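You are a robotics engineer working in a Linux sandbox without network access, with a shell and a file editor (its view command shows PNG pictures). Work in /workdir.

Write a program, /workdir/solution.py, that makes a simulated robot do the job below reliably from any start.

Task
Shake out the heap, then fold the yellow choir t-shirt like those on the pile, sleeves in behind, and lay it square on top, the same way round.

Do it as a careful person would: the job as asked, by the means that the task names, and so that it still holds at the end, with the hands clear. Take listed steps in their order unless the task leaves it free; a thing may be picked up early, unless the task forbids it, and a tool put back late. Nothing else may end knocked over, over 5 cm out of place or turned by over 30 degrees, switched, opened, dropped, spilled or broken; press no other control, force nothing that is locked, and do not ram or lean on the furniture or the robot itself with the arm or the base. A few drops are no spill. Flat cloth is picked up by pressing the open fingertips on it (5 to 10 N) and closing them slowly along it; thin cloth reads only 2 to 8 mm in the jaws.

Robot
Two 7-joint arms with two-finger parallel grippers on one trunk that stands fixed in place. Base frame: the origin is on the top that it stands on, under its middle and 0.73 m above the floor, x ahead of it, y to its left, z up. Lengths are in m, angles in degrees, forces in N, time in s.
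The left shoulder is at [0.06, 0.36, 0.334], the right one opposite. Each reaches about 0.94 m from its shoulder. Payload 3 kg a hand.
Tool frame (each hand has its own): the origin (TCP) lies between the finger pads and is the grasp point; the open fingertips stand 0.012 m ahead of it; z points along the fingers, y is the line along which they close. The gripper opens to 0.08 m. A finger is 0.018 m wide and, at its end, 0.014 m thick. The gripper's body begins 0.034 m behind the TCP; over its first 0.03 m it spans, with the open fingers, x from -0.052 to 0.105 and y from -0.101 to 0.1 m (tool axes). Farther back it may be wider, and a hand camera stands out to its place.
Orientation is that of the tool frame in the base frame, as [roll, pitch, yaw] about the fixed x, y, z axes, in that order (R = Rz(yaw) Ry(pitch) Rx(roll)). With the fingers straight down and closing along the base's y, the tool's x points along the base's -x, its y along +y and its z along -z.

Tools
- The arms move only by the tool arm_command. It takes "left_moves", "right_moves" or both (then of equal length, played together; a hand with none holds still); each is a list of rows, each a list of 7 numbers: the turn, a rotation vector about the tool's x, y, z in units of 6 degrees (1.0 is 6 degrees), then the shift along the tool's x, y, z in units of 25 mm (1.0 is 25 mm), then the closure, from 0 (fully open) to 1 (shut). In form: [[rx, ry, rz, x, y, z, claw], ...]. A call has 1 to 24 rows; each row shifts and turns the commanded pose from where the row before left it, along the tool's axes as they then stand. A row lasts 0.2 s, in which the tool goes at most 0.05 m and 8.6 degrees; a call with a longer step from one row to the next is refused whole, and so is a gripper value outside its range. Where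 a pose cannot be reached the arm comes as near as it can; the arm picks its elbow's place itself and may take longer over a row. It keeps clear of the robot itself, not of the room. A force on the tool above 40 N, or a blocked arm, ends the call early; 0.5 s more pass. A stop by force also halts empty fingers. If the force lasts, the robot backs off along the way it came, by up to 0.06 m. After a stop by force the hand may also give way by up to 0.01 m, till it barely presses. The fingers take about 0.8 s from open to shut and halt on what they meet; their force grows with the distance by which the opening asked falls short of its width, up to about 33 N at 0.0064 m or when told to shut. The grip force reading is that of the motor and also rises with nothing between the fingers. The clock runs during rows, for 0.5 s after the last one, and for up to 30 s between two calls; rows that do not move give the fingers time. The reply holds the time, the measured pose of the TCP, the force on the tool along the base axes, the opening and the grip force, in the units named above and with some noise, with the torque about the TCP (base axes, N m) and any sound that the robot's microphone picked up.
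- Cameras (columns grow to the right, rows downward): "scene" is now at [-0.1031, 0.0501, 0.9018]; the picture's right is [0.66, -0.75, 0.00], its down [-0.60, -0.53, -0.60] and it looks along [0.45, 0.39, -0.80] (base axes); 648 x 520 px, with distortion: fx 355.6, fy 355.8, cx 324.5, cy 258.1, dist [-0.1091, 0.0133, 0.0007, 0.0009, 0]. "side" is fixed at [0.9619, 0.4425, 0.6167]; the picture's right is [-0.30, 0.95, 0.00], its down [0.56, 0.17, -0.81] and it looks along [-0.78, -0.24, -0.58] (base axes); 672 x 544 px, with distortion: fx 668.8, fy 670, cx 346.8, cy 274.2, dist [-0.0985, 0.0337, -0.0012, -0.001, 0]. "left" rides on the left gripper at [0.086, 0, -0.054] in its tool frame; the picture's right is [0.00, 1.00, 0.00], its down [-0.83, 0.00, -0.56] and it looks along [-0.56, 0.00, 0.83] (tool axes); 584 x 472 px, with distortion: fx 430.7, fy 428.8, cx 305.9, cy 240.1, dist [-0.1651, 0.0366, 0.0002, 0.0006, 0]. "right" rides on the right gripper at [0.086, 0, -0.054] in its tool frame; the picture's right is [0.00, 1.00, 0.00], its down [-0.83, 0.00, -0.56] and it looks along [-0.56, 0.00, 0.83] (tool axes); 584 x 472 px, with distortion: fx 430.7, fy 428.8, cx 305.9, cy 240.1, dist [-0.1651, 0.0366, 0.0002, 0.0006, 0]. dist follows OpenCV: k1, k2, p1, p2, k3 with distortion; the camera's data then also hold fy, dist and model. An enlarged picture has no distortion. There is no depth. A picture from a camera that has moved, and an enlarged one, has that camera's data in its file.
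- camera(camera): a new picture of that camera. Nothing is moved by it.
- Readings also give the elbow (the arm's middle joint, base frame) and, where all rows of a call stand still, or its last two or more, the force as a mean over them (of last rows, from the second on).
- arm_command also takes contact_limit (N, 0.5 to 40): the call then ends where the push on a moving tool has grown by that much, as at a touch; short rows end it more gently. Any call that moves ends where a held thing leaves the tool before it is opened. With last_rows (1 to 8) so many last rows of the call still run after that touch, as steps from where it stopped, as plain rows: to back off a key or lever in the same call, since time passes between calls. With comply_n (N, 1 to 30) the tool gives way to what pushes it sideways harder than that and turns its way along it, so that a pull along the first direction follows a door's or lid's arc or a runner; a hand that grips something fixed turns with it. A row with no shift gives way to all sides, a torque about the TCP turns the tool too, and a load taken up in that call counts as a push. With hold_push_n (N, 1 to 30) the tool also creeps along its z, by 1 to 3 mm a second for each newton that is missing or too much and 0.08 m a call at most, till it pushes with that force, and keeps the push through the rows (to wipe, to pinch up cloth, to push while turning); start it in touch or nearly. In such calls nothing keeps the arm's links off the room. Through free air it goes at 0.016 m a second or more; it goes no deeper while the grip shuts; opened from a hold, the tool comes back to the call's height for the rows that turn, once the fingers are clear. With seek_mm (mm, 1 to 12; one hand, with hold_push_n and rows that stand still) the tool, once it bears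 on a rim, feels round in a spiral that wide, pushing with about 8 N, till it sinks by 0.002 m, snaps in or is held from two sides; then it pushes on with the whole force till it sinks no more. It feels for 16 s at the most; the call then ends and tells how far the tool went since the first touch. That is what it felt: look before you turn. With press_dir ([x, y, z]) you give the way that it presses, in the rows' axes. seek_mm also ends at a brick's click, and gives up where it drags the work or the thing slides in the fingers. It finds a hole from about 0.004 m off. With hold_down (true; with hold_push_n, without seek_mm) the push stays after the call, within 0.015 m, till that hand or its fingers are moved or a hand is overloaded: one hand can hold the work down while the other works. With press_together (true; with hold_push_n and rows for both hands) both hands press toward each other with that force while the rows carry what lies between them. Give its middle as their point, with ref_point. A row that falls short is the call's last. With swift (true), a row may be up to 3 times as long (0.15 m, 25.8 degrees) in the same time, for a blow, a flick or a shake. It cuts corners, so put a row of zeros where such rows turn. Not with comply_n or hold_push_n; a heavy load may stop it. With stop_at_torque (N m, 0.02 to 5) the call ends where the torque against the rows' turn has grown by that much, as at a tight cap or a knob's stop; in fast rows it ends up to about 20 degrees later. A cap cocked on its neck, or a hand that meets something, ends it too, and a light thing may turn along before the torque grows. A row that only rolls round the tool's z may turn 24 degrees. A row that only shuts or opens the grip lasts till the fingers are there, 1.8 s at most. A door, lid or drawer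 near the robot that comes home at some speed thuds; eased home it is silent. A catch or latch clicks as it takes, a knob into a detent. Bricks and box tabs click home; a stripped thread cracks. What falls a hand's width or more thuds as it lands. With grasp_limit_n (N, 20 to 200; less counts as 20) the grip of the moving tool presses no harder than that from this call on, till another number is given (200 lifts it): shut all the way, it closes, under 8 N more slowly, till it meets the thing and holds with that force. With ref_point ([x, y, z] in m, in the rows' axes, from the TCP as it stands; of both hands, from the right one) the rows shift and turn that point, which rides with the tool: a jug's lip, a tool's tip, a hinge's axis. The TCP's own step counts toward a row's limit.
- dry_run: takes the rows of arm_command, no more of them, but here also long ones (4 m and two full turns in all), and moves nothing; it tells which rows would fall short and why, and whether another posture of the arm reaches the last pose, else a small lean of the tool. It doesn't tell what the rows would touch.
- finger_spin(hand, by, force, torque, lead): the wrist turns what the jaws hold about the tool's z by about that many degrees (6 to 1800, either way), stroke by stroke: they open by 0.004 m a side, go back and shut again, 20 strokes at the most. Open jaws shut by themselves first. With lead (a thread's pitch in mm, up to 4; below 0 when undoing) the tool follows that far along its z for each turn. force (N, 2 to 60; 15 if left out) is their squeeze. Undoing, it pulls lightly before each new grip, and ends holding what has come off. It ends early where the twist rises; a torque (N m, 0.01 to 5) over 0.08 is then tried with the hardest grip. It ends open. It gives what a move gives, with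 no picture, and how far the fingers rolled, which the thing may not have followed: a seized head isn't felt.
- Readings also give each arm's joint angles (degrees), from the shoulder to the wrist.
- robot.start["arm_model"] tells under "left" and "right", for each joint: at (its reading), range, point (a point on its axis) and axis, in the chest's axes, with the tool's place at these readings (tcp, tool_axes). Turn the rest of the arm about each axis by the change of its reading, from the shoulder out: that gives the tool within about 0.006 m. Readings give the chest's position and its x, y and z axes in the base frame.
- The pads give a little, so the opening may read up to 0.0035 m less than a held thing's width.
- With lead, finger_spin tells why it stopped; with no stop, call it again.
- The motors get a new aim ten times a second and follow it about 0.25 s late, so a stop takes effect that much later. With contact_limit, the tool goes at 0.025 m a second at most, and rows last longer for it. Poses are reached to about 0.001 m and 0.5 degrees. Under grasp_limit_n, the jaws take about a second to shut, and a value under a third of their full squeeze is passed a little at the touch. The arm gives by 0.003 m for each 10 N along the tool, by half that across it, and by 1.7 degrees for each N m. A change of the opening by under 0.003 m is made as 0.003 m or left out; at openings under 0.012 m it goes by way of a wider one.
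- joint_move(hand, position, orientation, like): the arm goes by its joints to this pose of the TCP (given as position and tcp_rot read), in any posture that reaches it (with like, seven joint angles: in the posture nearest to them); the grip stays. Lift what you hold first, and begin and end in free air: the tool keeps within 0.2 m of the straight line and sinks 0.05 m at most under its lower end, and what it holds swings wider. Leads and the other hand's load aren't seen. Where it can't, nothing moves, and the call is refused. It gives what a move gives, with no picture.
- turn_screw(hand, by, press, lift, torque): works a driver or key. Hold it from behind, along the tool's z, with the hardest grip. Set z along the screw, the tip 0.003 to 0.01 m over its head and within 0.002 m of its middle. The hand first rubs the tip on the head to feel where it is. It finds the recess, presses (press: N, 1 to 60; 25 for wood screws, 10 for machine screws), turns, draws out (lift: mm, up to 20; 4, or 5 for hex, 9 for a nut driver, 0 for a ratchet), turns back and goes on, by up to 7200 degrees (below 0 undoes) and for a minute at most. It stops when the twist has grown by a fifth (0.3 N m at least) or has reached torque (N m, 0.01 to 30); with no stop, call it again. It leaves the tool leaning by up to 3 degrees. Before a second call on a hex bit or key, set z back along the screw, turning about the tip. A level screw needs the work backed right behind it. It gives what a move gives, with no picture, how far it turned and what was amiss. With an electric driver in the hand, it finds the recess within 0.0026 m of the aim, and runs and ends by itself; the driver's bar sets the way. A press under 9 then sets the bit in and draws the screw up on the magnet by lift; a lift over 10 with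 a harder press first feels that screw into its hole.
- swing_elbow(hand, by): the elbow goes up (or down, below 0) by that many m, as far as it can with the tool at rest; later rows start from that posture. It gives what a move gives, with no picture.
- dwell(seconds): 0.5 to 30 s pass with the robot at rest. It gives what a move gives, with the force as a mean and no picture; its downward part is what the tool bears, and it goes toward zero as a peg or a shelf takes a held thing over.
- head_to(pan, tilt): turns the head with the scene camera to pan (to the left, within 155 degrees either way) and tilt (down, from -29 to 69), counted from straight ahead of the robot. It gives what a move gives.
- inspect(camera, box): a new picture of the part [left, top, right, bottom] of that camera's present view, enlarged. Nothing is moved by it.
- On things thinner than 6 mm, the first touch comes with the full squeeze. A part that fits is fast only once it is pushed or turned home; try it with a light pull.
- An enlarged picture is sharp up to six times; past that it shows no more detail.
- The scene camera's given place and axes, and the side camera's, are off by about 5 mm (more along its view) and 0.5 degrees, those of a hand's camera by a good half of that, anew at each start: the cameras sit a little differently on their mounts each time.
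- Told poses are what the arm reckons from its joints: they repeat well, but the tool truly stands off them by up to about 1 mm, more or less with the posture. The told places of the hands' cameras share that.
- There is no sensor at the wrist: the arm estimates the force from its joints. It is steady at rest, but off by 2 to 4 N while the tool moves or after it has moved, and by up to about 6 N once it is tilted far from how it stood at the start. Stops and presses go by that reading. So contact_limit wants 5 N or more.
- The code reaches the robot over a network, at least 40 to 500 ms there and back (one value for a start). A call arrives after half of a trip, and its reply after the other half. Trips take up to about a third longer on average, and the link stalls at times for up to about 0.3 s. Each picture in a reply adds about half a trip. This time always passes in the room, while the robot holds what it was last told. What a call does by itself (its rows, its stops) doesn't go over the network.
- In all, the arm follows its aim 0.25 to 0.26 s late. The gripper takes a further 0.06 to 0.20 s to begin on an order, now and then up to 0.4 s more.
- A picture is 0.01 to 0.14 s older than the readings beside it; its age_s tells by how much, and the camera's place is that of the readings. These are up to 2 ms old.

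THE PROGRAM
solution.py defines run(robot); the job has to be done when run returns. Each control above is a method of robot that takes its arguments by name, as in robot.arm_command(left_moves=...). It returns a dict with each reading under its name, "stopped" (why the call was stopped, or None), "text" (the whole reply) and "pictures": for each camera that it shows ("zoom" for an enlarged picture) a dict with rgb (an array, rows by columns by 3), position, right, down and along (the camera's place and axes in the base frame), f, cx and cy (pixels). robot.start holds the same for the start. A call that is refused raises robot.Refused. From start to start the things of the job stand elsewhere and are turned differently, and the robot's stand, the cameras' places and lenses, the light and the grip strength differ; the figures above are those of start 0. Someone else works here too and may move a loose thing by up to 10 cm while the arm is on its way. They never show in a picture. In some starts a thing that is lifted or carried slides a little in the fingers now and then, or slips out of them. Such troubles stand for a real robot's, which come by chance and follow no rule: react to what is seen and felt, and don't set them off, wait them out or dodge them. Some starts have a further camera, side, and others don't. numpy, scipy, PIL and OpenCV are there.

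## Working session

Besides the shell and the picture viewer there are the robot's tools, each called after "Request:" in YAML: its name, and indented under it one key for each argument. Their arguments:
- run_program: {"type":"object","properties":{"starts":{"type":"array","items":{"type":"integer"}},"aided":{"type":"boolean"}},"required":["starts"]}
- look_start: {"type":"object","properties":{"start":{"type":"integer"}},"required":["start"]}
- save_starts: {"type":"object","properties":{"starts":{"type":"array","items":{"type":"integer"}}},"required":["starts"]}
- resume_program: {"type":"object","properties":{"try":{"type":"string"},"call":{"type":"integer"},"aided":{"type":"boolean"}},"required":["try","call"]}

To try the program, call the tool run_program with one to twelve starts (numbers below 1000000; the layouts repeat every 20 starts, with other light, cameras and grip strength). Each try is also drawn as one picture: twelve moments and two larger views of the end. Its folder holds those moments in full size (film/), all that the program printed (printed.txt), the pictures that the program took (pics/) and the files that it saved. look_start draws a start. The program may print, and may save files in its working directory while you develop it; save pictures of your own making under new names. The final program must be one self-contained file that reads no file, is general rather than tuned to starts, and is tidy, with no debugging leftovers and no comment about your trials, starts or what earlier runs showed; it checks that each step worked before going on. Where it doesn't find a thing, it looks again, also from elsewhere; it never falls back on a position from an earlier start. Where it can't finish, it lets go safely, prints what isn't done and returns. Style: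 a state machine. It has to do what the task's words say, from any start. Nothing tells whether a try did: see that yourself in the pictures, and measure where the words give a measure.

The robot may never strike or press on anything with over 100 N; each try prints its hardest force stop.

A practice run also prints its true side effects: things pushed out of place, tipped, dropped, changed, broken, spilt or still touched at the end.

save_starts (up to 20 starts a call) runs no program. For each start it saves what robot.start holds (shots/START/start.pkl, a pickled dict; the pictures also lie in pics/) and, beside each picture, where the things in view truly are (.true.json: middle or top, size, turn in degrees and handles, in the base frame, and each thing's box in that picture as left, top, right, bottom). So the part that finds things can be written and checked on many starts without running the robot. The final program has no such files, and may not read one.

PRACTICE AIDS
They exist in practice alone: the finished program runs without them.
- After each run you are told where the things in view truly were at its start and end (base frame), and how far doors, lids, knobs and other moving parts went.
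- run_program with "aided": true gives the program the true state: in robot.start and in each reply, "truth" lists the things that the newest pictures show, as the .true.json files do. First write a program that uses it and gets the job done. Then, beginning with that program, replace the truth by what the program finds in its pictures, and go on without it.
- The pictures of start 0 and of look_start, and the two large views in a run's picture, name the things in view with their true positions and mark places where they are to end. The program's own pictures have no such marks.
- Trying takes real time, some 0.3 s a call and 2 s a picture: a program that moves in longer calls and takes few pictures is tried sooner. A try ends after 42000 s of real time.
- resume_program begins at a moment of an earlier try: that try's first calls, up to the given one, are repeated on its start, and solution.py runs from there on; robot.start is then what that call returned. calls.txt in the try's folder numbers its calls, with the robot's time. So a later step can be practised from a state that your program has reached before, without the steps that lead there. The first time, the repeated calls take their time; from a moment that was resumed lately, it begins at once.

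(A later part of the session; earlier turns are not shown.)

```bash
cd /workdir && sed -n 1,420p dev/sol.py
```

```text
"""Shake out a heaped t-shirt, fold it like those on the pile and lay it square on top.

The lowest point of a hanging shirt is one of its corners. The hands pass the shirt from corner to
corner and shake it until its shoulders show, then shake it by the shoulders or by one side and lay
it out flat, print up. They fold the lower half under the upper one, take it up along one side fold,
so that this side hangs behind, and lay it on the pile in an S, which puts the other side behind too.

Places on a shirt are (u, v): u across from its middle line, v along it from the top of the collar.
"""

from contextlib import suppress
from typing import NamedTuple

import cv2
import numpy as np
from scipy.ndimage import binary_fill_holes
from scipy.spatial.transform import Rotation

LEFT, RIGHT = HANDS = ("left", "right")
SHOULDER_OF = {LEFT: np.array([0.06, 0.36]), RIGHT: np.array([0.06, -0.36])}
YAW_MIDDLE = {LEFT: -90.0, RIGHT: 90.0}
REST_TWIST = {LEFT: -15.0, RIGHT: -25.0}  # an upper arm twists the other way as it swings inward
UPPER_ARM, FOREARM = 0.3266, 0.3928
FINGERS_DOWN = Rotation.from_euler("y", 180, degrees=True)
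FULL_GAP = 0.08
LAYER = 0.0019  # gap of the jaws for each pinched layer
THINNEST = 0.4 * LAYER
TOUCH_Z = 0.017  # the open fingertips are about to touch flat cloth
HOVER_Z = 0.11
STIFF_WITHIN = 0.46  # this near its shoulder, an arm is too stiff to hold a push on thin cloth
TIME_LIMIT = 1400.0

CELL = 0.002
WORK_HEAD = (0, 56)
WORK_BOX = [225, 195, 540, 447]
WORK_AREA = ((0.06, -0.58), (0.62, 0.20))
WHOLE_TABLE = ((0.0, -0.60), (0.64, 0.88))

FLAT_ANGLE = -80.0
PILE_TOP = 0.048
PILE_HALF = np.array([0.0945, 0.1145])
NOTES_V = 0.149
HEM_V = 0.438
FOLD_V = 0.228
SIDE_U = 0.157
FOLD_U = 0.085
SHOULDER_HOLD = np.array([0.128, 0.053])
HEM_HOLD = np.array([0.147, 0.429])
SLEEVE_ROOT = np.array([0.178, 0.13])
SEAM, DEEP_FOLD = 4.8, 12.0  # contrast of a line on the shirt to the cloth's grain
HEAP_AREA = 0.007


class Trouble(Exception):
    """A step did not work out."""


class Overload(Trouble):
    """A move was stopped."""


# ---------------------------------------------------------------- geometry


def norm(vector):
    return np.linalg.norm(vector, axis=-1)


def unit(vector):
    return np.asarray(vector, float) / max(norm(vector), 1e-9)


def heading(vector):
    return float(np.degrees(np.arctan2(vector[1], vector[0])))


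def wrapped(angle, middle=0.0, period=360.0):
    return (angle - middle + period / 2) % period - period / 2 + middle


class Frame:
    """A place and direction on the table; `along` runs from a shirt's collar to its hem."""

    def __init__(self, origin, angle):
        self.origin = np.array(origin[:2], float)
        self.angle = wrapped(float(angle))
        self.along = np.array([np.cos(np.radians(angle)), np.sin(np.radians(angle))])
        self.across = np.array([-self.along[1], self.along[0]])
        self.axes = np.array([self.across, self.along])

    def at(self, places):
        return self.origin + np.asarray(places) @ self.axes

    def local(self, points):
        return (np.asarray(points)[..., :2] - self.origin) @ self.axes.T


class Outline:
    """A symmetric shape, given by its half: points within it, and on the firm part of its rim."""

    def __init__(self, half, firm_within=(1.0, 1.0)):
        half = np.array(half)
        self.ring = np.vstack([half, half[-2::-1] * [-1, 1]])
        rim, normals = [], []
        for start, end in zip(self.ring, self.ring[1:]):
            count = max(1, round(norm(end - start) / 0.01))
            rim += [start + (end - start) * (k + 0.5) / count for k in range(count)]
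            normals += [unit(end - start)[::-1] * [1, -1]] * count
        firm = (np.abs(rim) < firm_within).all(1)
        self.rim, self.normals = np.array(rim)[firm], np.array(normals)[firm]
        self.middle = (self.ring.min(0) + self.ring.max(0)) / 2
        grid = self.middle + np.mgrid[-12:13, -12:13].reshape(2, -1).T * 0.025
        self.inside = grid[self.depth(grid) > 0]

    def depth(self, places):
        """How far the places lie within the shape."""
        ring = self.ring.astype(np.float32)
        return np.array([cv2.pointPolygonTest(ring, tuple(map(float, p)), True) for p in places])


COLLAR = [(0, 0.016), (0.03, 0.011), (0.051, 0)]
SLEEVE = [(0.247, 0.11), (0.203, 0.194), (0.160, 0.178)]
SHIRT = Outline([*COLLAR, (0.135, 0.045), *SLEEVE, (SIDE_U, HEM_V), (0, HEM_V)])
YOKE = Outline([*COLLAR, (0.135, 0.045), (0.135, 0.2), (0, 0.2)], (0.134, 0.1))
FOLDED = Outline([(0, -0.103), (0.03, -0.105), (0.05, -0.112), (0.065, -0.095), (0.089, -0.084),
                  (0.089, 0.1), (0.08, 0.109), (0, 0.109)])


# ---------------------------------------------------------------- seeing


def project(picture, points):
    """Columns and rows at which a picture shows the points; -1 where it cannot."""
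    offset = np.float32(points - np.asarray(picture["position"]))
    x, y, depth = (offset @ np.float32(picture[axis]) for axis in ("right", "down", "along"))
    x, y = x / np.maximum(depth, 0.01), y / np.maximum(depth, 0.01)
    r2 = x * x + y * y
    if picture.get("dist") is not None:
        k1, k2, p1, p2, k3 = picture["dist"]
        radial = 1 + r2 * (k1 + r2 * (k2 + r2 * k3))
        x, y = (x * radial + 2 * p1 * x * y + p2 * (r2 + 2 * x * x),
                y * radial + 2 * p2 * x * y + p1 * (r2 + 2 * y * y))
    columns = picture["f"] * x + picture["cx"]
    rows = picture.get("fy", picture["f"]) * y + picture["cy"]
    return [np.float32(np.where((depth > 0.01) & (r2 < 2.2), v, -1)) for v in (columns, rows)]


def classify(picture, points):
    """Which of the points look like yellow cloth and green table, and how red they are."""
    image = cv2.GaussianBlur(picture["rgb"].astype(np.float32), (0, 0), 0.8)
    r, g, b = cv2.split(cv2.remap(image, *project(picture, points), cv2.INTER_LINEAR))
    warm = (g - b) / (r + g + b + 2)
    yellow = (warm > 0.18) & (r > 0.95 * g) & (g > 0.66 * r) & (r > 20)
    green = (g > 1.08 * r + 1) & (g > 1.08 * b) & (g > 12)
    return yellow, green, (r + 12) / (g + 12) * (r > 60)


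def morph(mask, operation, size):
    kernel = cv2.getStructuringElement(cv2.MORPH_ELLIPSE, (size, size))
    return cv2.morphologyEx(mask.astype(np.uint8), operation, kernel) > 0


def pieces(mask, least):
    """The connected parts of a mask with at least that area, largest first."""
    _, labels, stats, _ = cv2.connectedComponentsWithStats(mask.astype(np.uint8))
    areas = stats[1:, cv2.CC_STAT_AREA] * CELL ** 2
    return [labels == k + 1 for k in np.argsort(-areas) if areas[k] >= least]


class View:
    """A picture laid onto a level plane: where it shows cloth, bare table and red print."""

    def __init__(self, picture, area, height=0.003, shift=(0.0, 0.0)):
        self.picture, self.height, self.shift = picture, height, shift
        self.corner = np.array(area[0])
        size = np.round((area[1] - self.corner) / CELL).astype(int) + 1
        self.points = self.corner + CELL * np.moveaxis(np.indices(size), 0, -1)
        cloth, self.bare, redness = classify(
            picture, np.dstack([self.points - shift, np.full(size, height)]))
        cloth = morph(cloth, cv2.MORPH_OPEN, 3)
        self.cloth = binary_fill_holes(morph(cloth, cv2.MORPH_CLOSE, 7)) & ~self.bare
        usual = np.percentile(redness[cloth], 70) if cloth.any() else np.inf
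        self.red = (redness > 1.13 * usual) & morph(self.cloth, cv2.MORPH_ERODE, 7)

    def forget(self, part):
        self.cloth, self.bare, self.red = (m & ~part for m in (self.cloth, self.bare, self.red))

    def leave_out(self, pile, margin):
        self.forget((np.abs(pile.local(self.points)) < PILE_HALF + margin).all(-1))

    def keep_largest(self, least=0.002):
        """Keeps the largest piece of cloth alone and tells whether there is one."""
        found = pieces(self.cloth, least)
        self.cloth = found[0] if found else np.zeros_like(self.cloth)
        self.red &= self.cloth
        return bool(found)

    @property
    def area(self):
        return self.cloth.sum() * CELL ** 2

    @property
    def sign(self):
        return np.float32(self.cloth) - np.float32(self.bare)

    def read(self, layer, points):
        index = np.round((np.asarray(points) - self.corner) / CELL).astype(int)
        return layer[tuple(np.moveaxis(index.clip(0, np.array(layer.shape) - 1), -1, 0))]

    def edge(self, point, outward, span=0.03):
        """Where the cloth ends on the line through a point; the point itself if it does not."""
        line = point + np.outer(np.arange(-span, span, CELL / 2), outward)
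        on = np.flatnonzero(self.read(self.cloth, line))
        return line[on[-1]] if len(on) and on[-1] < len(line) - 1 else point

    def tip(self, outward, near=None, radius=0.05):
        """The cloth's outermost point in a direction, and the way from there into the cloth."""
        cloth = self.points[self.cloth]
        among = cloth if near is None else cloth[norm(cloth - near) < radius]
        if len(among) < 20:
            raise Trouble("there is no corner to take")
        reach = among @ outward
        tip = among[reach > reach.max() - 0.003].mean(0)
        tip = among[np.argmin(norm(among - tip))]
        return tip, unit(cloth[norm(cloth - tip) < 0.05].mean(0) - tip)

    def match(self, outline, frame, band=0.009):
        """For each point of the rim: 1 where the cloth ends there, about 0 where it does not."""
        inner, outer = (self.read(self.sign, frame.at(outline.rim + side * band * outline.normals))
                        for side in (-1, 1))
        return (inner - outer) / 2

    def seam(self, frame, side):
        """How much a seam, as of a sleeve, stands out of the grain on one side of a shirt's chest."""
        places = np.moveaxis(np.mgrid[58:104, 48:222], 0, -1) * (0.001 * side, 0.001)
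        points = np.dstack([frame.at(places) - self.shift, np.full(places.shape[:2], self.height)])
        patch = cv2.remap(self.picture["rgb"], *project(self.picture, points), cv2.INTER_CUBIC)
        shade = np.log(patch[..., :2].sum(-1, dtype=np.float32) + 10)
        responses = []
        for angle in range(0, 180, 10):
            across, along = Frame((0, 0), angle).local(np.mgrid[-14:15, -14:15].T).T
            wide, thin = (np.exp(-(along / 7) ** 2 / 2 - (across / s) ** 2 / 2) for s in (2.2, 1.3))
            responses.append(cv2.filter2D(shade, -1, wide / wide.sum() - thin / thin.sum()))
        lines = np.max(responses, 0)[12:-12, 12:-12]
        return float(np.median(lines.max(1)) / np.median(lines))

    def fit(self, outline, middle, angle, turn, slide):
        """The frame in which an outline best covers the cloth and follows its edges."""
        pad = int((slide + 0.42) / CELL)
        sign = np.pad(self.sign, pad)
        cover = np.pad(np.float32(self.cloth), pad).ravel()
        strides = np.array([sign.shape[1], 1])

        def index(offsets):
            return np.round(offsets / CELL).astype(np.int32) @ strides

        def search(field, band, middle, angles, shifts, thin):
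            rim, normals = outline.rim[::thin] - outline.middle, outline.normals[::thin]
            starts = index(middle + shifts - self.corner + pad * CELL)[:, None]
            best = []
            for angle in angles:
                axes = Frame((0, 0), angle).axes
                inner, outer = (field.take(starts + index((rim + side * band * normals) @ axes),
                                           mode="clip").sum(1) for side in (-1, 1))
                covered = cover.take(starts + index((outline.inside - outline.middle) @ axes),
                                     mode="clip").sum(1)
                score = (inner - outer) * 0.005 * thin + covered * 0.005
                best.append((score.max(), angle, middle + shifts[score.argmax()]))
            return best

        def grid(step, count):
            return np.mgrid[-count:count + 1, -count:count + 1].reshape(2, -1).T * step

        coarse, medium, fine = (cv2.GaussianBlur(sign, (0, 0), s).ravel() for s in (3, 2, 1.2))
        rough = search(coarse, 0.014, np.asarray(middle), angle + np.arange(-turn, turn + 1, 5),
                       grid(0.012, round(slide / 0.012)), 2)
        polished = []
        for _, angle, middle in sorted(rough, key=lambda entry: -entry[0])[:8]:
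            for field, band, turns, step in ((medium, 0.008, 1.5, 0.004), (fine, 0.005, 0.5, 0.002)):
                score, angle, middle = max(
                    search(field, band, middle, angle + turns * np.arange(-2, 3), grid(step, 2), 1),
                    key=lambda entry: entry[0])
            polished.append((score, angle, middle))
        _, angle, middle = max(polished, key=lambda entry: entry[0])
        return Frame(Frame(middle, angle).at(-outline.middle), angle)

    def offset_to(self, close_up, span):
        """The shift that lays this view onto a close-up, and the share in which they then agree."""
        steps = round(span / CELL)
        size = np.array(close_up.cloth.shape) + 2 * steps
        around = close_up.corner + CELL * (np.moveaxis(np.indices(size), 0, -1) - steps)
        wide, near = self.read(self.sign, around), close_up.sign
        agree = cv2.matchTemplate(wide, near, cv2.TM_CCORR)
        known = cv2.matchTemplate(np.abs(wide), np.abs(near), cv2.TM_CCORR)
        if known[steps, steps] < 0.2 * near.size:
            return np.zeros(2), 1.0
        share = 0.5 + 0.5 * agree / np.maximum(known, 1)
        shifts = CELL * (steps - np.moveaxis(np.indices(share.shape), 0, -1))
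        best = np.unravel_index(np.argmax(share - 0.8 * norm(shifts)), share.shape)
        return shifts[best], float(share[best])


def find_pile(view, middle, angle, turn, slide):
    """The pile's frame, from its middle, and the share of its rim that is seen there."""
    view.bare = ~view.cloth
    pile = view.fit(FOLDED, middle, angle, turn, slide)
    return pile, float(view.match(FOLDED, pile).mean())


def print_place(view, frame, half):
    """Where the red print lies within a box about the frame's origin, or None."""
    red = frame.local(view.points[view.red])
    red = red[(np.abs(red) < half).all(1)]
    return red.mean(0) if len(red) >= 15 else None


# ---------------------------------------------------------------- moving


class Pace(NamedTuple):
    step: float
    turn: float


SLOW, STEADY, BRISK, SWIFT = Pace(0.026, 6), Pace(0.046, 8), Pace(0.075, 14), Pace(0.11, 22)


class Spot(NamedTuple):
    """A hand's pose: `lean` is the way and angle by which its wrist leans from upright."""
    point: np.ndarray
    yaw: float
    lean: np.ndarray
    gap: float


def to(place=None, z=None, **changes):
    """The changes that make a hand's next Spot."""
    if place is not None:
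        changes["point"] = np.array([place[0], place[1], z], float)
    if "lean" in changes:
        changes["lean"] = np.array(changes["lean"], float)
    return changes


def bow(hand, point):
    """The lean that keeps the wrist clear of its own shoulder, and adds reach far from it."""
    out = point[:2] - SHOULDER_OF[hand]
    stretch = np.hypot(norm(out), 1.1 * max(point[2] - 0.1, 0))
    near = np.interp(norm(out), [0.12, 0.19, 0.335], [47, 33, 0])
    return unit(out) * (near - np.interp(stretch, [0.76, 0.99], [0, 50]))


def levelled(hand, place, yaw, lean=(0.0, 0.0)):
    """The lean with which both fingertips meet the table together."""
    closing = Frame((0, 0), yaw).across
    return lean - closing * ((lean + bow(hand, np.r_[place, 0])) @ closing)


def rotations(hand, spots):
    leans = np.array([s.lean + bow(hand, s.point) for s in spots])
    tilts = Rotation.from_rotvec(np.radians(leans) @ [[0, 1, 0], [-1, 0, 0]])
    return tilts * Rotation.from_euler("z", [[s.yaw] for s in spots], degrees=True) * FINGERS_DOWN


def posture(hand, spot, twist):
    """Joint angles that about reach a spot, with the elbow over the arm."""
    out = spot.point[:2] - SHOULDER_OF[hand]
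    lean = np.radians((spot.lean + bow(hand, spot.point)) @ unit(out))
    wrist = (norm(out) + 0.21 * np.sin(lean) - 0.088 * np.cos(lean),
             spot.point[2] + 0.21 * np.cos(lean) + 0.088 * np.sin(lean) - 0.334)
    span = min(norm(wrist), 0.71)
    at_shoulder, at_wrist = (np.degrees(np.arccos((span ** 2 + a ** 2 - b ** 2) / (2 * a * span)))
                             for a, b in ((UPPER_ARM, FOREARM), (FOREARM, UPPER_ARM)))
    shoulder, elbow = 75.4 - heading(wrist) - at_shoulder, 26.8 + at_shoulder + at_wrist
    side = 1 if hand == RIGHT else -1
    return [side * heading(out) - twist, shoulder, twist, elbow, 0.0,
            180 - shoulder - elbow - np.degrees(lean), side * (heading(out) - spot.yaw)]


def rows_through(hand, spots):
    """The rows of arm_command that lead from the first spot through the others."""
    turned = rotations(hand, spots)
    back = turned[:-1].inv()
    shifts = back.apply(np.diff([s.point for s in spots], axis=0))
    claws = np.clip([1 - s.gap / FULL_GAP for s in spots[1:]], 0, 1)
    return np.c_[np.degrees((back * turned[1:]).as_rotvec()) / 6, shifts / 0.025, claws]


def between(start, goal, count):
    return [Spot(*(a + (b - a) * k / count for a, b in zip(start, goal))) for k in range(count + 1)]


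class Arms:
    """Both arms, moved through Spots; raises Trouble where they stop, fall short or lose cloth."""

    def __init__(self, robot):
        self.robot = robot
        self.reading = robot.start
        self.spot = {hand: self.measured(hand, self.gap(hand)) for hand in HANDS}
        self.holding = {hand for hand in HANDS if THINNEST < self.gap(hand) < 0.015}
        for hand in self.holding:
            self.spot[hand] = self.spot[hand]._replace(gap=0.0)

    def gap(self, hand):
        return self.reading[f"{hand}_finger_gap"]

    def point(self, hand):
        return self.spot[hand].point

    def twist(self, hand):
        return self.reading[f"{hand}_joint angles"][2]

    def elbow_out(self, hand):
        return abs(self.twist(hand)) > 60

    def measured(self, hand, gap):
        point = np.array(self.reading[f"{hand}_position"], float)
        turned = Rotation.from_euler("xyz", self.reading[f"{hand}_tcp_rot"], degrees=True)
        up = turned.apply([0, 0, -1])
        lean = unit(up[:2]) * np.degrees(np.arccos(np.clip(up[2], -1, 1)))
```

```bash
cd /workdir && sed -n 420,830p dev/sol.py
```

```text
        lean = unit(up[:2]) * np.degrees(np.arccos(np.clip(up[2], -1, 1)))
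        upright = Rotation.from_rotvec(np.radians([lean[1], -lean[0], 0])) * turned
        yaw = wrapped(heading(upright.apply([-1, 0, 0])), YAW_MIDDLE[hand])
        return Spot(point, yaw, lean - bow(hand, point), gap)

    def play(self, paths, **options):
        """Plays one row for each spot of the paths, which are equally long."""
        for first in range(0, len(next(iter(paths.values()))), 24):
            part = {hand: path[first:first + 24] for hand, path in paths.items()}
            moves = {f"{hand}_moves": rows_through(hand, [self.spot[hand], *path]).tolist()
                     for hand, path in part.items()}
            self.reading = self.robot.arm_command(**moves, **options)
            stopped = self.reading["stopped"]
            for hand, path in part.items():
                self.spot[hand] = self.measured(hand, path[-1].gap)
            lost = {hand for hand in self.holding if self.gap(hand) < THINNEST}
            self.holding -= lost
            if lost:
                raise Trouble("the shirt slipped out of the fingers")
            if stopped and "contact_limit" not in options:
                raise Overload(stopped)
            if not stopped and any(norm(self.point(hand) - path[-1].point) > 0.02
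                                   for hand, path in part.items()):
                raise Trouble("an arm fell short")

    def move(self, pace=STEADY, left=(), right=(), **options):
        """Leads the hands through their waypoints, which they reach in step."""
        ways = {hand: list(way) for hand, way in zip(HANDS, (left, right)) if way}
        paths = {hand: [self.spot[hand]] for hand in ways}
        for k in range(max(map(len, ways.values()))):
            goals = {hand: paths[hand][-1]._replace(**(way[k] if k < len(way) else {}))
                     for hand, way in ways.items()}
            count = 1
            while True:
                legs = {hand: between(paths[hand][-1], goals[hand], count) for hand in ways}
                rows = np.vstack([rows_through(hand, leg) for hand, leg in legs.items()])
                excess = max(norm(rows[:, :3]).max() * 6 / pace.turn,
                             norm(rows[:, 3:6]).max() * 0.025 / pace.step)
                if excess <= 1:
                    break
                count = max(count + 1, int(count * excess))
            for hand, leg in legs.items():
                paths[hand] += leg[1:]
        if pace.step > STEADY.step:
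            options["swift"] = True
        self.play({hand: path[1:] for hand, path in paths.items()}, **options)

    def jiggle(self, gaps, **options):
        """Sets each hand's gaps row by row; a slight rocking keeps the rows at their pace."""
        paths = {}
        for hand, steps in gaps.items():
            spot = self.spot[hand]
            rock = np.r_[Frame((0, 0), spot.yaw).along, 0] * 0.0012
            paths[hand] = [spot._replace(point=spot.point + rock * ((k + 1) % 2), gap=gap)
                           for k, gap in enumerate(steps)]
        self.play(paths, **options)

    def feel_down(self, sent_to):
        """Sinks the hands in small steps from the heights they were sent to, until each lags."""
        step = np.array([0, 0, 0.0013])
        aims = {hand: self.point(hand) for hand, z in sent_to.items()
                if self.point(hand)[2] < z + 0.0015}
        for _ in range(3):
            if aims:
                self.move(**{hand: [{"point": self.point(hand) - step}] for hand in aims})
            aims = {hand: aim - step for hand, aim in aims.items()
                    if self.point(hand)[2] < (aim - step)[2] + 0.0011}

    def shake(self, times):
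        dips = [0.09, 0.09, 0, 0] * times
        self.play({hand: [self.spot[hand]._replace(point=self.point(hand) - [0, 0, dip])
                          for dip in dips] for hand in self.holding}, swift=True)

    def let_go(self, hands, gap=0.035):
        self.holding -= set(hands)
        self.jiggle({hand: [max(gap, self.spot[hand].gap)] * 2 for hand in hands})

    def transfer(self, hand, changes, twist=0.0):
        """Takes an empty hand somewhere by its joints, which keeps its elbow off the furniture."""
        goal = self.spot[hand]._replace(**changes)
        try:
            self.reading = self.robot.joint_move(
                hand=hand, position=goal.point.tolist(), like=posture(hand, goal, twist),
                orientation=rotations(hand, [goal])[0].as_euler("xyz", degrees=True).tolist())
            self.spot[hand] = self.measured(hand, goal.gap)
        except self.robot.Refused:
            pass
        if norm(self.point(hand) - goal.point) > 0.01:
            self.move(**{hand: [changes]})

    def untwist(self, hand, twist):
        if abs(self.twist(hand) - twist) > 22:
            self.transfer(hand, {}, twist)

    def park(self, hands=HANDS):
        """Takes empty hands up and out of the way."""
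        rest = {LEFT: to((0.44, 0.27), 0.28, yaw=-90, lean=(0, 0)),
                RIGHT: to((0.42, -0.55), 0.25, yaw=90, lean=(0, 0))}
        hands = [hand for hand in hands if norm(self.point(hand) - rest[hand]["point"]) > 0.02]
        low = {hand: [to(self.point(hand), 0.17)] for hand in hands
               if self.point(hand)[2] < (0.07 if self.elbow_out(hand) else 0.145)}
        if low:
            self.move(BRISK, **low)
        for hand in hands:
            self.transfer(hand, rest[hand], REST_TWIST[hand])


# ---------------------------------------------------------------- the job


class Pinch(NamedTuple):
    """Where and how to pinch; after a catch no thicker than `least`, it moves on `inward`."""
    place: np.ndarray
    yaw: float
    inward: np.ndarray
    gap: float = 0.034
    least: float = THINNEST
    lean: tuple = (0.0, 0.0)
    twist: float = 0.0
    corner: bool = False


def closing_along(direction, near):
    return wrapped(heading(direction) - 90, near, 180)


def corner_pinch(hand, tip, inward):
    """Near the shoulder the wrist has to lean outward, so the fingers close across that way."""
    out = tip - SHOULDER_OF[hand]
    twist = min(0.55 * heading(out), 28) if hand == RIGHT else 0.0
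    if norm(out) < 0.29:
        return Pinch(tip + 0.013 * inward, heading(out), inward, twist=twist, corner=True)
    return Pinch(tip + 0.009 * inward, closing_along(inward, 0.75 * YAW_MIDDLE[hand]), inward,
                 twist=twist, corner=True)


def parting(line):
    """How far each wrist leans along the line from the right hand to the left one, to keep apart."""
    return (np.interp(line, [-15, 50, 120, 160], [20, 0, 0, 15]),
            np.interp(line, [-15, 15, 120, 160], [-12, 0, 0, -15]))


class Job:
    """The state machine: each state is a method that returns the next one, or None at the end."""

    def __init__(self, robot):
        self.robot = robot
        self.arms = Arms(robot)
        self.head = None
        self.errors = []  # of the scene camera on the table, as the hands' cameras saw them
        self.shift = np.zeros(2)
        self.view = None
        self.pile = None
        self.table_edge = None
        self.shirt = None
        self.holds = {}  # (u, v) of each hand's hold
        self.print_up = False
        self.lays = 0  # since the shirt last hung from one hand
        self.done = False

    @property
    def time_left(self):
        return self.robot.start["time_s"] + TIME_LIMIT - self.arms.reading["time_s"]

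    def run(self):
        state, troubles = self.survey, 0
        while state and self.time_left > 0 and troubles < 25:
            try:
                state = self.step(state)
            except (Trouble, self.robot.Refused) as trouble:
                print(f"{state.__name__}: {trouble}")
                state, troubles = self.recover, troubles + 1
        if not self.done:
            self.give_up()

    def step(self, state):
        return state()

    # ---- looking

    def picture(self, camera):
        return self.robot.camera(camera=camera)["pictures"][camera]

    def turn_head(self, pan, tilt):
        if self.head != (pan, tilt):
            self.robot.head_to(pan=pan, tilt=tilt)
            self.head = (pan, tilt)

    def look(self, height=0.003):
        """Views the work area; tells whether the shirt is in it."""
        self.turn_head(*WORK_HEAD)
        picture = self.robot.inspect(camera="scene", box=WORK_BOX)["pictures"]["zoom"]
        self.view = View(picture, WORK_AREA, height, self.shift)
        columns = self.view.bare.any(0)
        ends = self.view.points[-1 - self.view.bare[::-1].argmax(0), 0, 0][columns]
        if len(ends) > 100:
            self.table_edge = float(np.percentile(ends, 80))
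        self.view.bare |= (self.view.points[..., 0] > self.table_edge - 0.006) & ~self.view.cloth
        self.view.leave_out(self.pile, (0.018, 0.04))
        return self.view.keep_largest()

    def search_views(self):
        """Pictures of the whole table from ever other places."""
        for pan, place in ((40, (0.42, 0.62)), (40, (0.52, 0.0)), (0, (0.44, 0.3)), (-40, None)):
            if place:
                self.arms.transfer(LEFT, to(place, 0.33, yaw=-45, lean=(0, 0)))
            self.turn_head(pan, 54)
            yield self.picture("scene")

    def close_up(self, hand, place, half, height=0.003):
        return View(self.picture(hand), (place - half, place + half), height)

    def look_at_pile(self, height):
        """Views the pile from above with the left hand's camera."""
        over = self.pile.origin + (0.04, -0.05)
        self.arms.transfer(LEFT, to(over, 0.30, yaw=-90, lean=(0, -28)))
        return self.close_up(LEFT, self.pile.origin, 0.26, height)

    def flat_frame(self, slant=0.0):
        """Where the shirt is laid out; a slant of up to 1 leaves more room to take it by its middle."""
        top = self.pile.at(PILE_HALF * [(-1, -1), (-1, 1)])[:, 1].min()
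        top = min(top - 0.045 - 0.01 * slant, 0.03)
        inside = np.interp(slant, [0, 1], [0.212 + 0.17 * top, 0.245])
        return Frame((self.table_edge - inside, top), FLAT_ANGLE + 12 * slant)

    def on_table(self, place, inward):
        """The place, moved inward until it is clear of the table's edge."""
        over = place[0] - (self.table_edge - 0.018)
        return place + inward * max(over, 0) / max(-inward[0], 0.5)

    def off_pile(self, place, gap):
        """The place, moved away from the pile until the open fingers are clear of it."""
        local = self.pile.local(place)
        away = local - np.clip(local, -PILE_HALF, PILE_HALF)
        return place + unit(away) @ self.pile.axes * max(gap / 2 + 0.038 - norm(away), 0)

    # ---- pinching

    def pinch(self, **pinches):
        """Takes up flat cloth with one hand or both; a hand that misses tries again wider."""
        arms = self.arms
        arms.move(SWIFT, **{hand: [to(p.place, HOVER_Z + 0.3 * max(arms.point(hand)[2] - HOVER_Z, 0),
                                      yaw=p.yaw, lean=p.lean, gap=p.gap), to(p.place, HOVER_Z)]
                            for hand, p in pinches.items()})
        for hand, p in pinches.items():
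            arms.untwist(hand, p.twist)
        pinches = self.aimed(pinches)
        for _ in range(3):
            with suppress(Overload):
                self.press_and_close({hand: p._replace(place=self.off_pile(p.place, p.gap))
                                      for hand, p in pinches.items()})
                arms.holding |= {hand for hand, p in pinches.items() if arms.gap(hand) > p.least}
            pinches = {hand: p._replace(place=p.place + 0.006 * p.inward,
                                        gap=min(p.gap + 0.014, 0.07))
                       for hand, p in pinches.items() if hand not in arms.holding}
            if not pinches:
                return
            arms.move(**{hand: [to(arms.point(hand), 0.03),
                                to(self.off_pile(p.place, p.gap), 0.04, gap=p.gap)]
                         for hand, p in pinches.items()})
        raise Trouble("the fingers found no hold")

    def aimed(self, pinches):
        """The pinches, checked by what the hands' cameras see; those at a corner are corrected."""
        aimed = {}
        for hand, p in pinches.items():
            close_up = self.close_up(hand, p.place, 0.064, self.view.height)
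            close_up.forget(close_up.points[..., 0] > self.table_edge - 0.008)
            free = p.corner and p.place[0] < self.table_edge - 0.03
            shift, agreement = self.view.offset_to(close_up, 0.034 if free else 0.004)
            if agreement < 0.75:
                raise Trouble("the shirt is no longer where it was seen")
            if free:
                self.errors.append(self.view.shift + shift)
                self.shift = np.median(self.errors, 0)
            aimed[hand] = p._replace(place=p.place + shift * free)
        return aimed

    def press_and_close(self, pinches):
        arms, ways, heights = self.arms, {}, {}
        for hand, p in pinches.items():
            lean = levelled(hand, p.place, p.yaw, p.lean)
            tilt = norm(lean + bow(hand, np.r_[p.place, 0]))
            heights[hand] = TOUCH_Z + 0.006 * np.sin(np.radians(tilt)) + 0.6 * (p.least - THINNEST)
            ways[hand] = [to(p.place, 0.036, gap=p.gap, lean=lean),
                          to(p.place, heights[hand] + 0.004), to(p.place, heights[hand])]
        arms.move(**ways)
        rows = int(np.ceil(max(p.gap for p in pinches.values()) / 0.009))
        shares = np.r_[np.linspace(1, 0, rows + 1), 0, 0]
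        if any(norm(p.place - SHOULDER_OF[hand]) < STIFF_WITHIN and p.least <= THINNEST
               for hand, p in pinches.items()):
            arms.feel_down(heights)
            arms.jiggle({hand: p.gap * shares for hand, p in pinches.items()})
        else:
            arms.jiggle({hand: p.gap * np.r_[1, 1, shares] for hand, p in pinches.items()},
                        hold_push_n=7)

    # ---- states

    def survey(self):
        """Finds the pile and which way round it lies."""
        for picture in self.first_views():
            view = View(picture, WHOLE_TABLE, PILE_TOP - 0.006)
            fits = [find_pile(view, view.points[piece].mean(0), 0, 180, 0.06)
                    for piece in pieces(view.cloth, 0.015)[:2]]
            pile, seen = max(fits, key=lambda fit: fit[1], default=(None, 0))
            notes = print_place(view, pile, PILE_HALF) if seen > 0.55 else None
            if notes is not None:
                self.pile = pile if notes[1] > 0 else Frame(pile.origin, pile.angle + 180)
                self.view = View(picture, WHOLE_TABLE, 0.03)
                self.view.leave_out(self.pile, (0.025, 0.025))
                return self.take_heap if self.view.keep_largest(HEAP_AREA) else self.search
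        print("Not done: no pile of folded shirts was found.")
        return None

    def first_views(self):
        if "scene" in self.robot.start["pictures"]:
            yield self.robot.start["pictures"]["scene"]
        self.arms.park([RIGHT, LEFT])
        yield from self.search_views()

    def search(self):
        """Looks all over the table for the shirt; where there is none, it lies on the pile."""
        self.arms.park()
        for picture in self.search_views():
            self.view = View(picture, WHOLE_TABLE, 0.03)
            self.view.leave_out(self.pile, (0.04, 0.04))
            if self.view.keep_largest(HEAP_AREA):
                return self.take_heap
        return self.check

    def take_heap(self):
        """The left hand takes the heap by its top, or a flat heap by what it feels."""
        arms = self.arms
        place = self.view.points[self.view.cloth].mean(0)
        arms.park([RIGHT])
        self.turn_head(*WORK_HEAD)
        for _ in range(3):
            yaw = wrapped(heading(place - SHOULDER_OF[LEFT]) - 60)
            arms.move(SWIFT, left=[to(place, 0.21, yaw=yaw, gap=0.056,
                                      lean=25 * Frame((0, 0), yaw).along)])
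            view = self.close_up(LEFT, place, 0.24, 0.03)
            view.leave_out(self.pile, (0.025, 0.025))
            if not view.keep_largest():
                return self.search
            depth = cv2.distanceTransform(view.cloth.astype(np.uint8), cv2.DIST_L2, 3)
            place, earlier = view.points[np.unravel_index(depth.argmax(), depth.shape)], place
            if norm(place - earlier) < 0.06:
                break
        place = self.off_pile(place, 0.07)
        arms.move(BRISK, left=[to(place, 0.12, lean=levelled(LEFT, place, yaw))])
        for z in (0.056, TOUCH_Z - 0.005) if view.area < 0.04 else (TOUCH_Z - 0.005,):
            if self.grab(place, 0.056, z):
                arms.move(BRISK, left=[to(place, 0.36)])
                return self.hang
        raise Trouble("the heap was missed")

    def grab(self, place, free_z, z):
        """Sinks the open left hand, from a free height on by feel, and shuts it."""
        arms = self.arms
        arms.move(left=[to(place, free_z, gap=0.056)])
        if z < free_z:
            arms.move(left=[to(place, z)], contact_limit=8)
        arms.jiggle({LEFT: np.r_[np.linspace(0.045, 0, 5), 0]})
        arms.move(left=[to(place, arms.point(LEFT)[2] + 0.04)])
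        if arms.gap(LEFT) > THINNEST:
            arms.holding.add(LEFT)
        return LEFT in arms.holding

    def hang(self):
        """Shakes the shirt from one hand and draws it onto the table, its lowest corner trailing."""
        arms = self.arms
        hand, = arms.holding
        self.lays = 0
        self.turn_head(*WORK_HEAD)
        top = np.array([0.41, -0.05, 0.60])
        arms.move(BRISK, **{hand: [to(top, top[2], yaw=YAW_MIDDLE[hand], lean=(0, 0))]})
        arms.shake(2)
        length = self.hanging_length(top)
        if hand == RIGHT and length > 0.38:
            arms.move(right=[to(top, length + 0.02), to((top[0], -0.09 - length), 0.12)])
            return self.take_second_corner
        run = min(0.27, length - 0.04)
        end = top[:2] - (0, run + 0.02)
        arms.move(**{hand: [to(top, length + 0.02), to(end, length - run), to(end, 0.07)]})
        arms.let_go([hand])
        arms.park([hand])
        if not self.look():
            return self.search
        self.pinch(right=corner_pinch(RIGHT, *self.view.tip(np.array([0, 1.0]))))
        return self.hang

    def hanging_length(self, top):
        drops, sides = np.meshgrid(np.arange(0, 0.54, CELL), np.arange(-0.16, 0.12, CELL),
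                                   indexing="ij")
        cloth, _, _ = classify(self.picture("scene"), top + np.dstack([0 * drops, sides, -drops]))
        found = pieces(morph(cloth, cv2.MORPH_CLOSE, 9), 0.003)
        return float(np.clip(drops[found[0]].max(), 0.2, 0.5)) if found else 0.35

    def take_second_corner(self):
        if not self.look():
            raise Trouble("the trailing shirt is not to be seen")
        self.pinch(left=corner_pinch(LEFT, *self.view.tip(np.array([0, 1.0]))))
        return self.spread

    def spread(self):
        """Shakes the shirt between two opposite corners and draws it in over the table's edge."""
        arms = self.arms
        half = min(norm(arms.point(LEFT) - arms.point(RIGHT)) + 0.015, 0.47) / 2
        edge, middle = self.table_edge, -0.18
```

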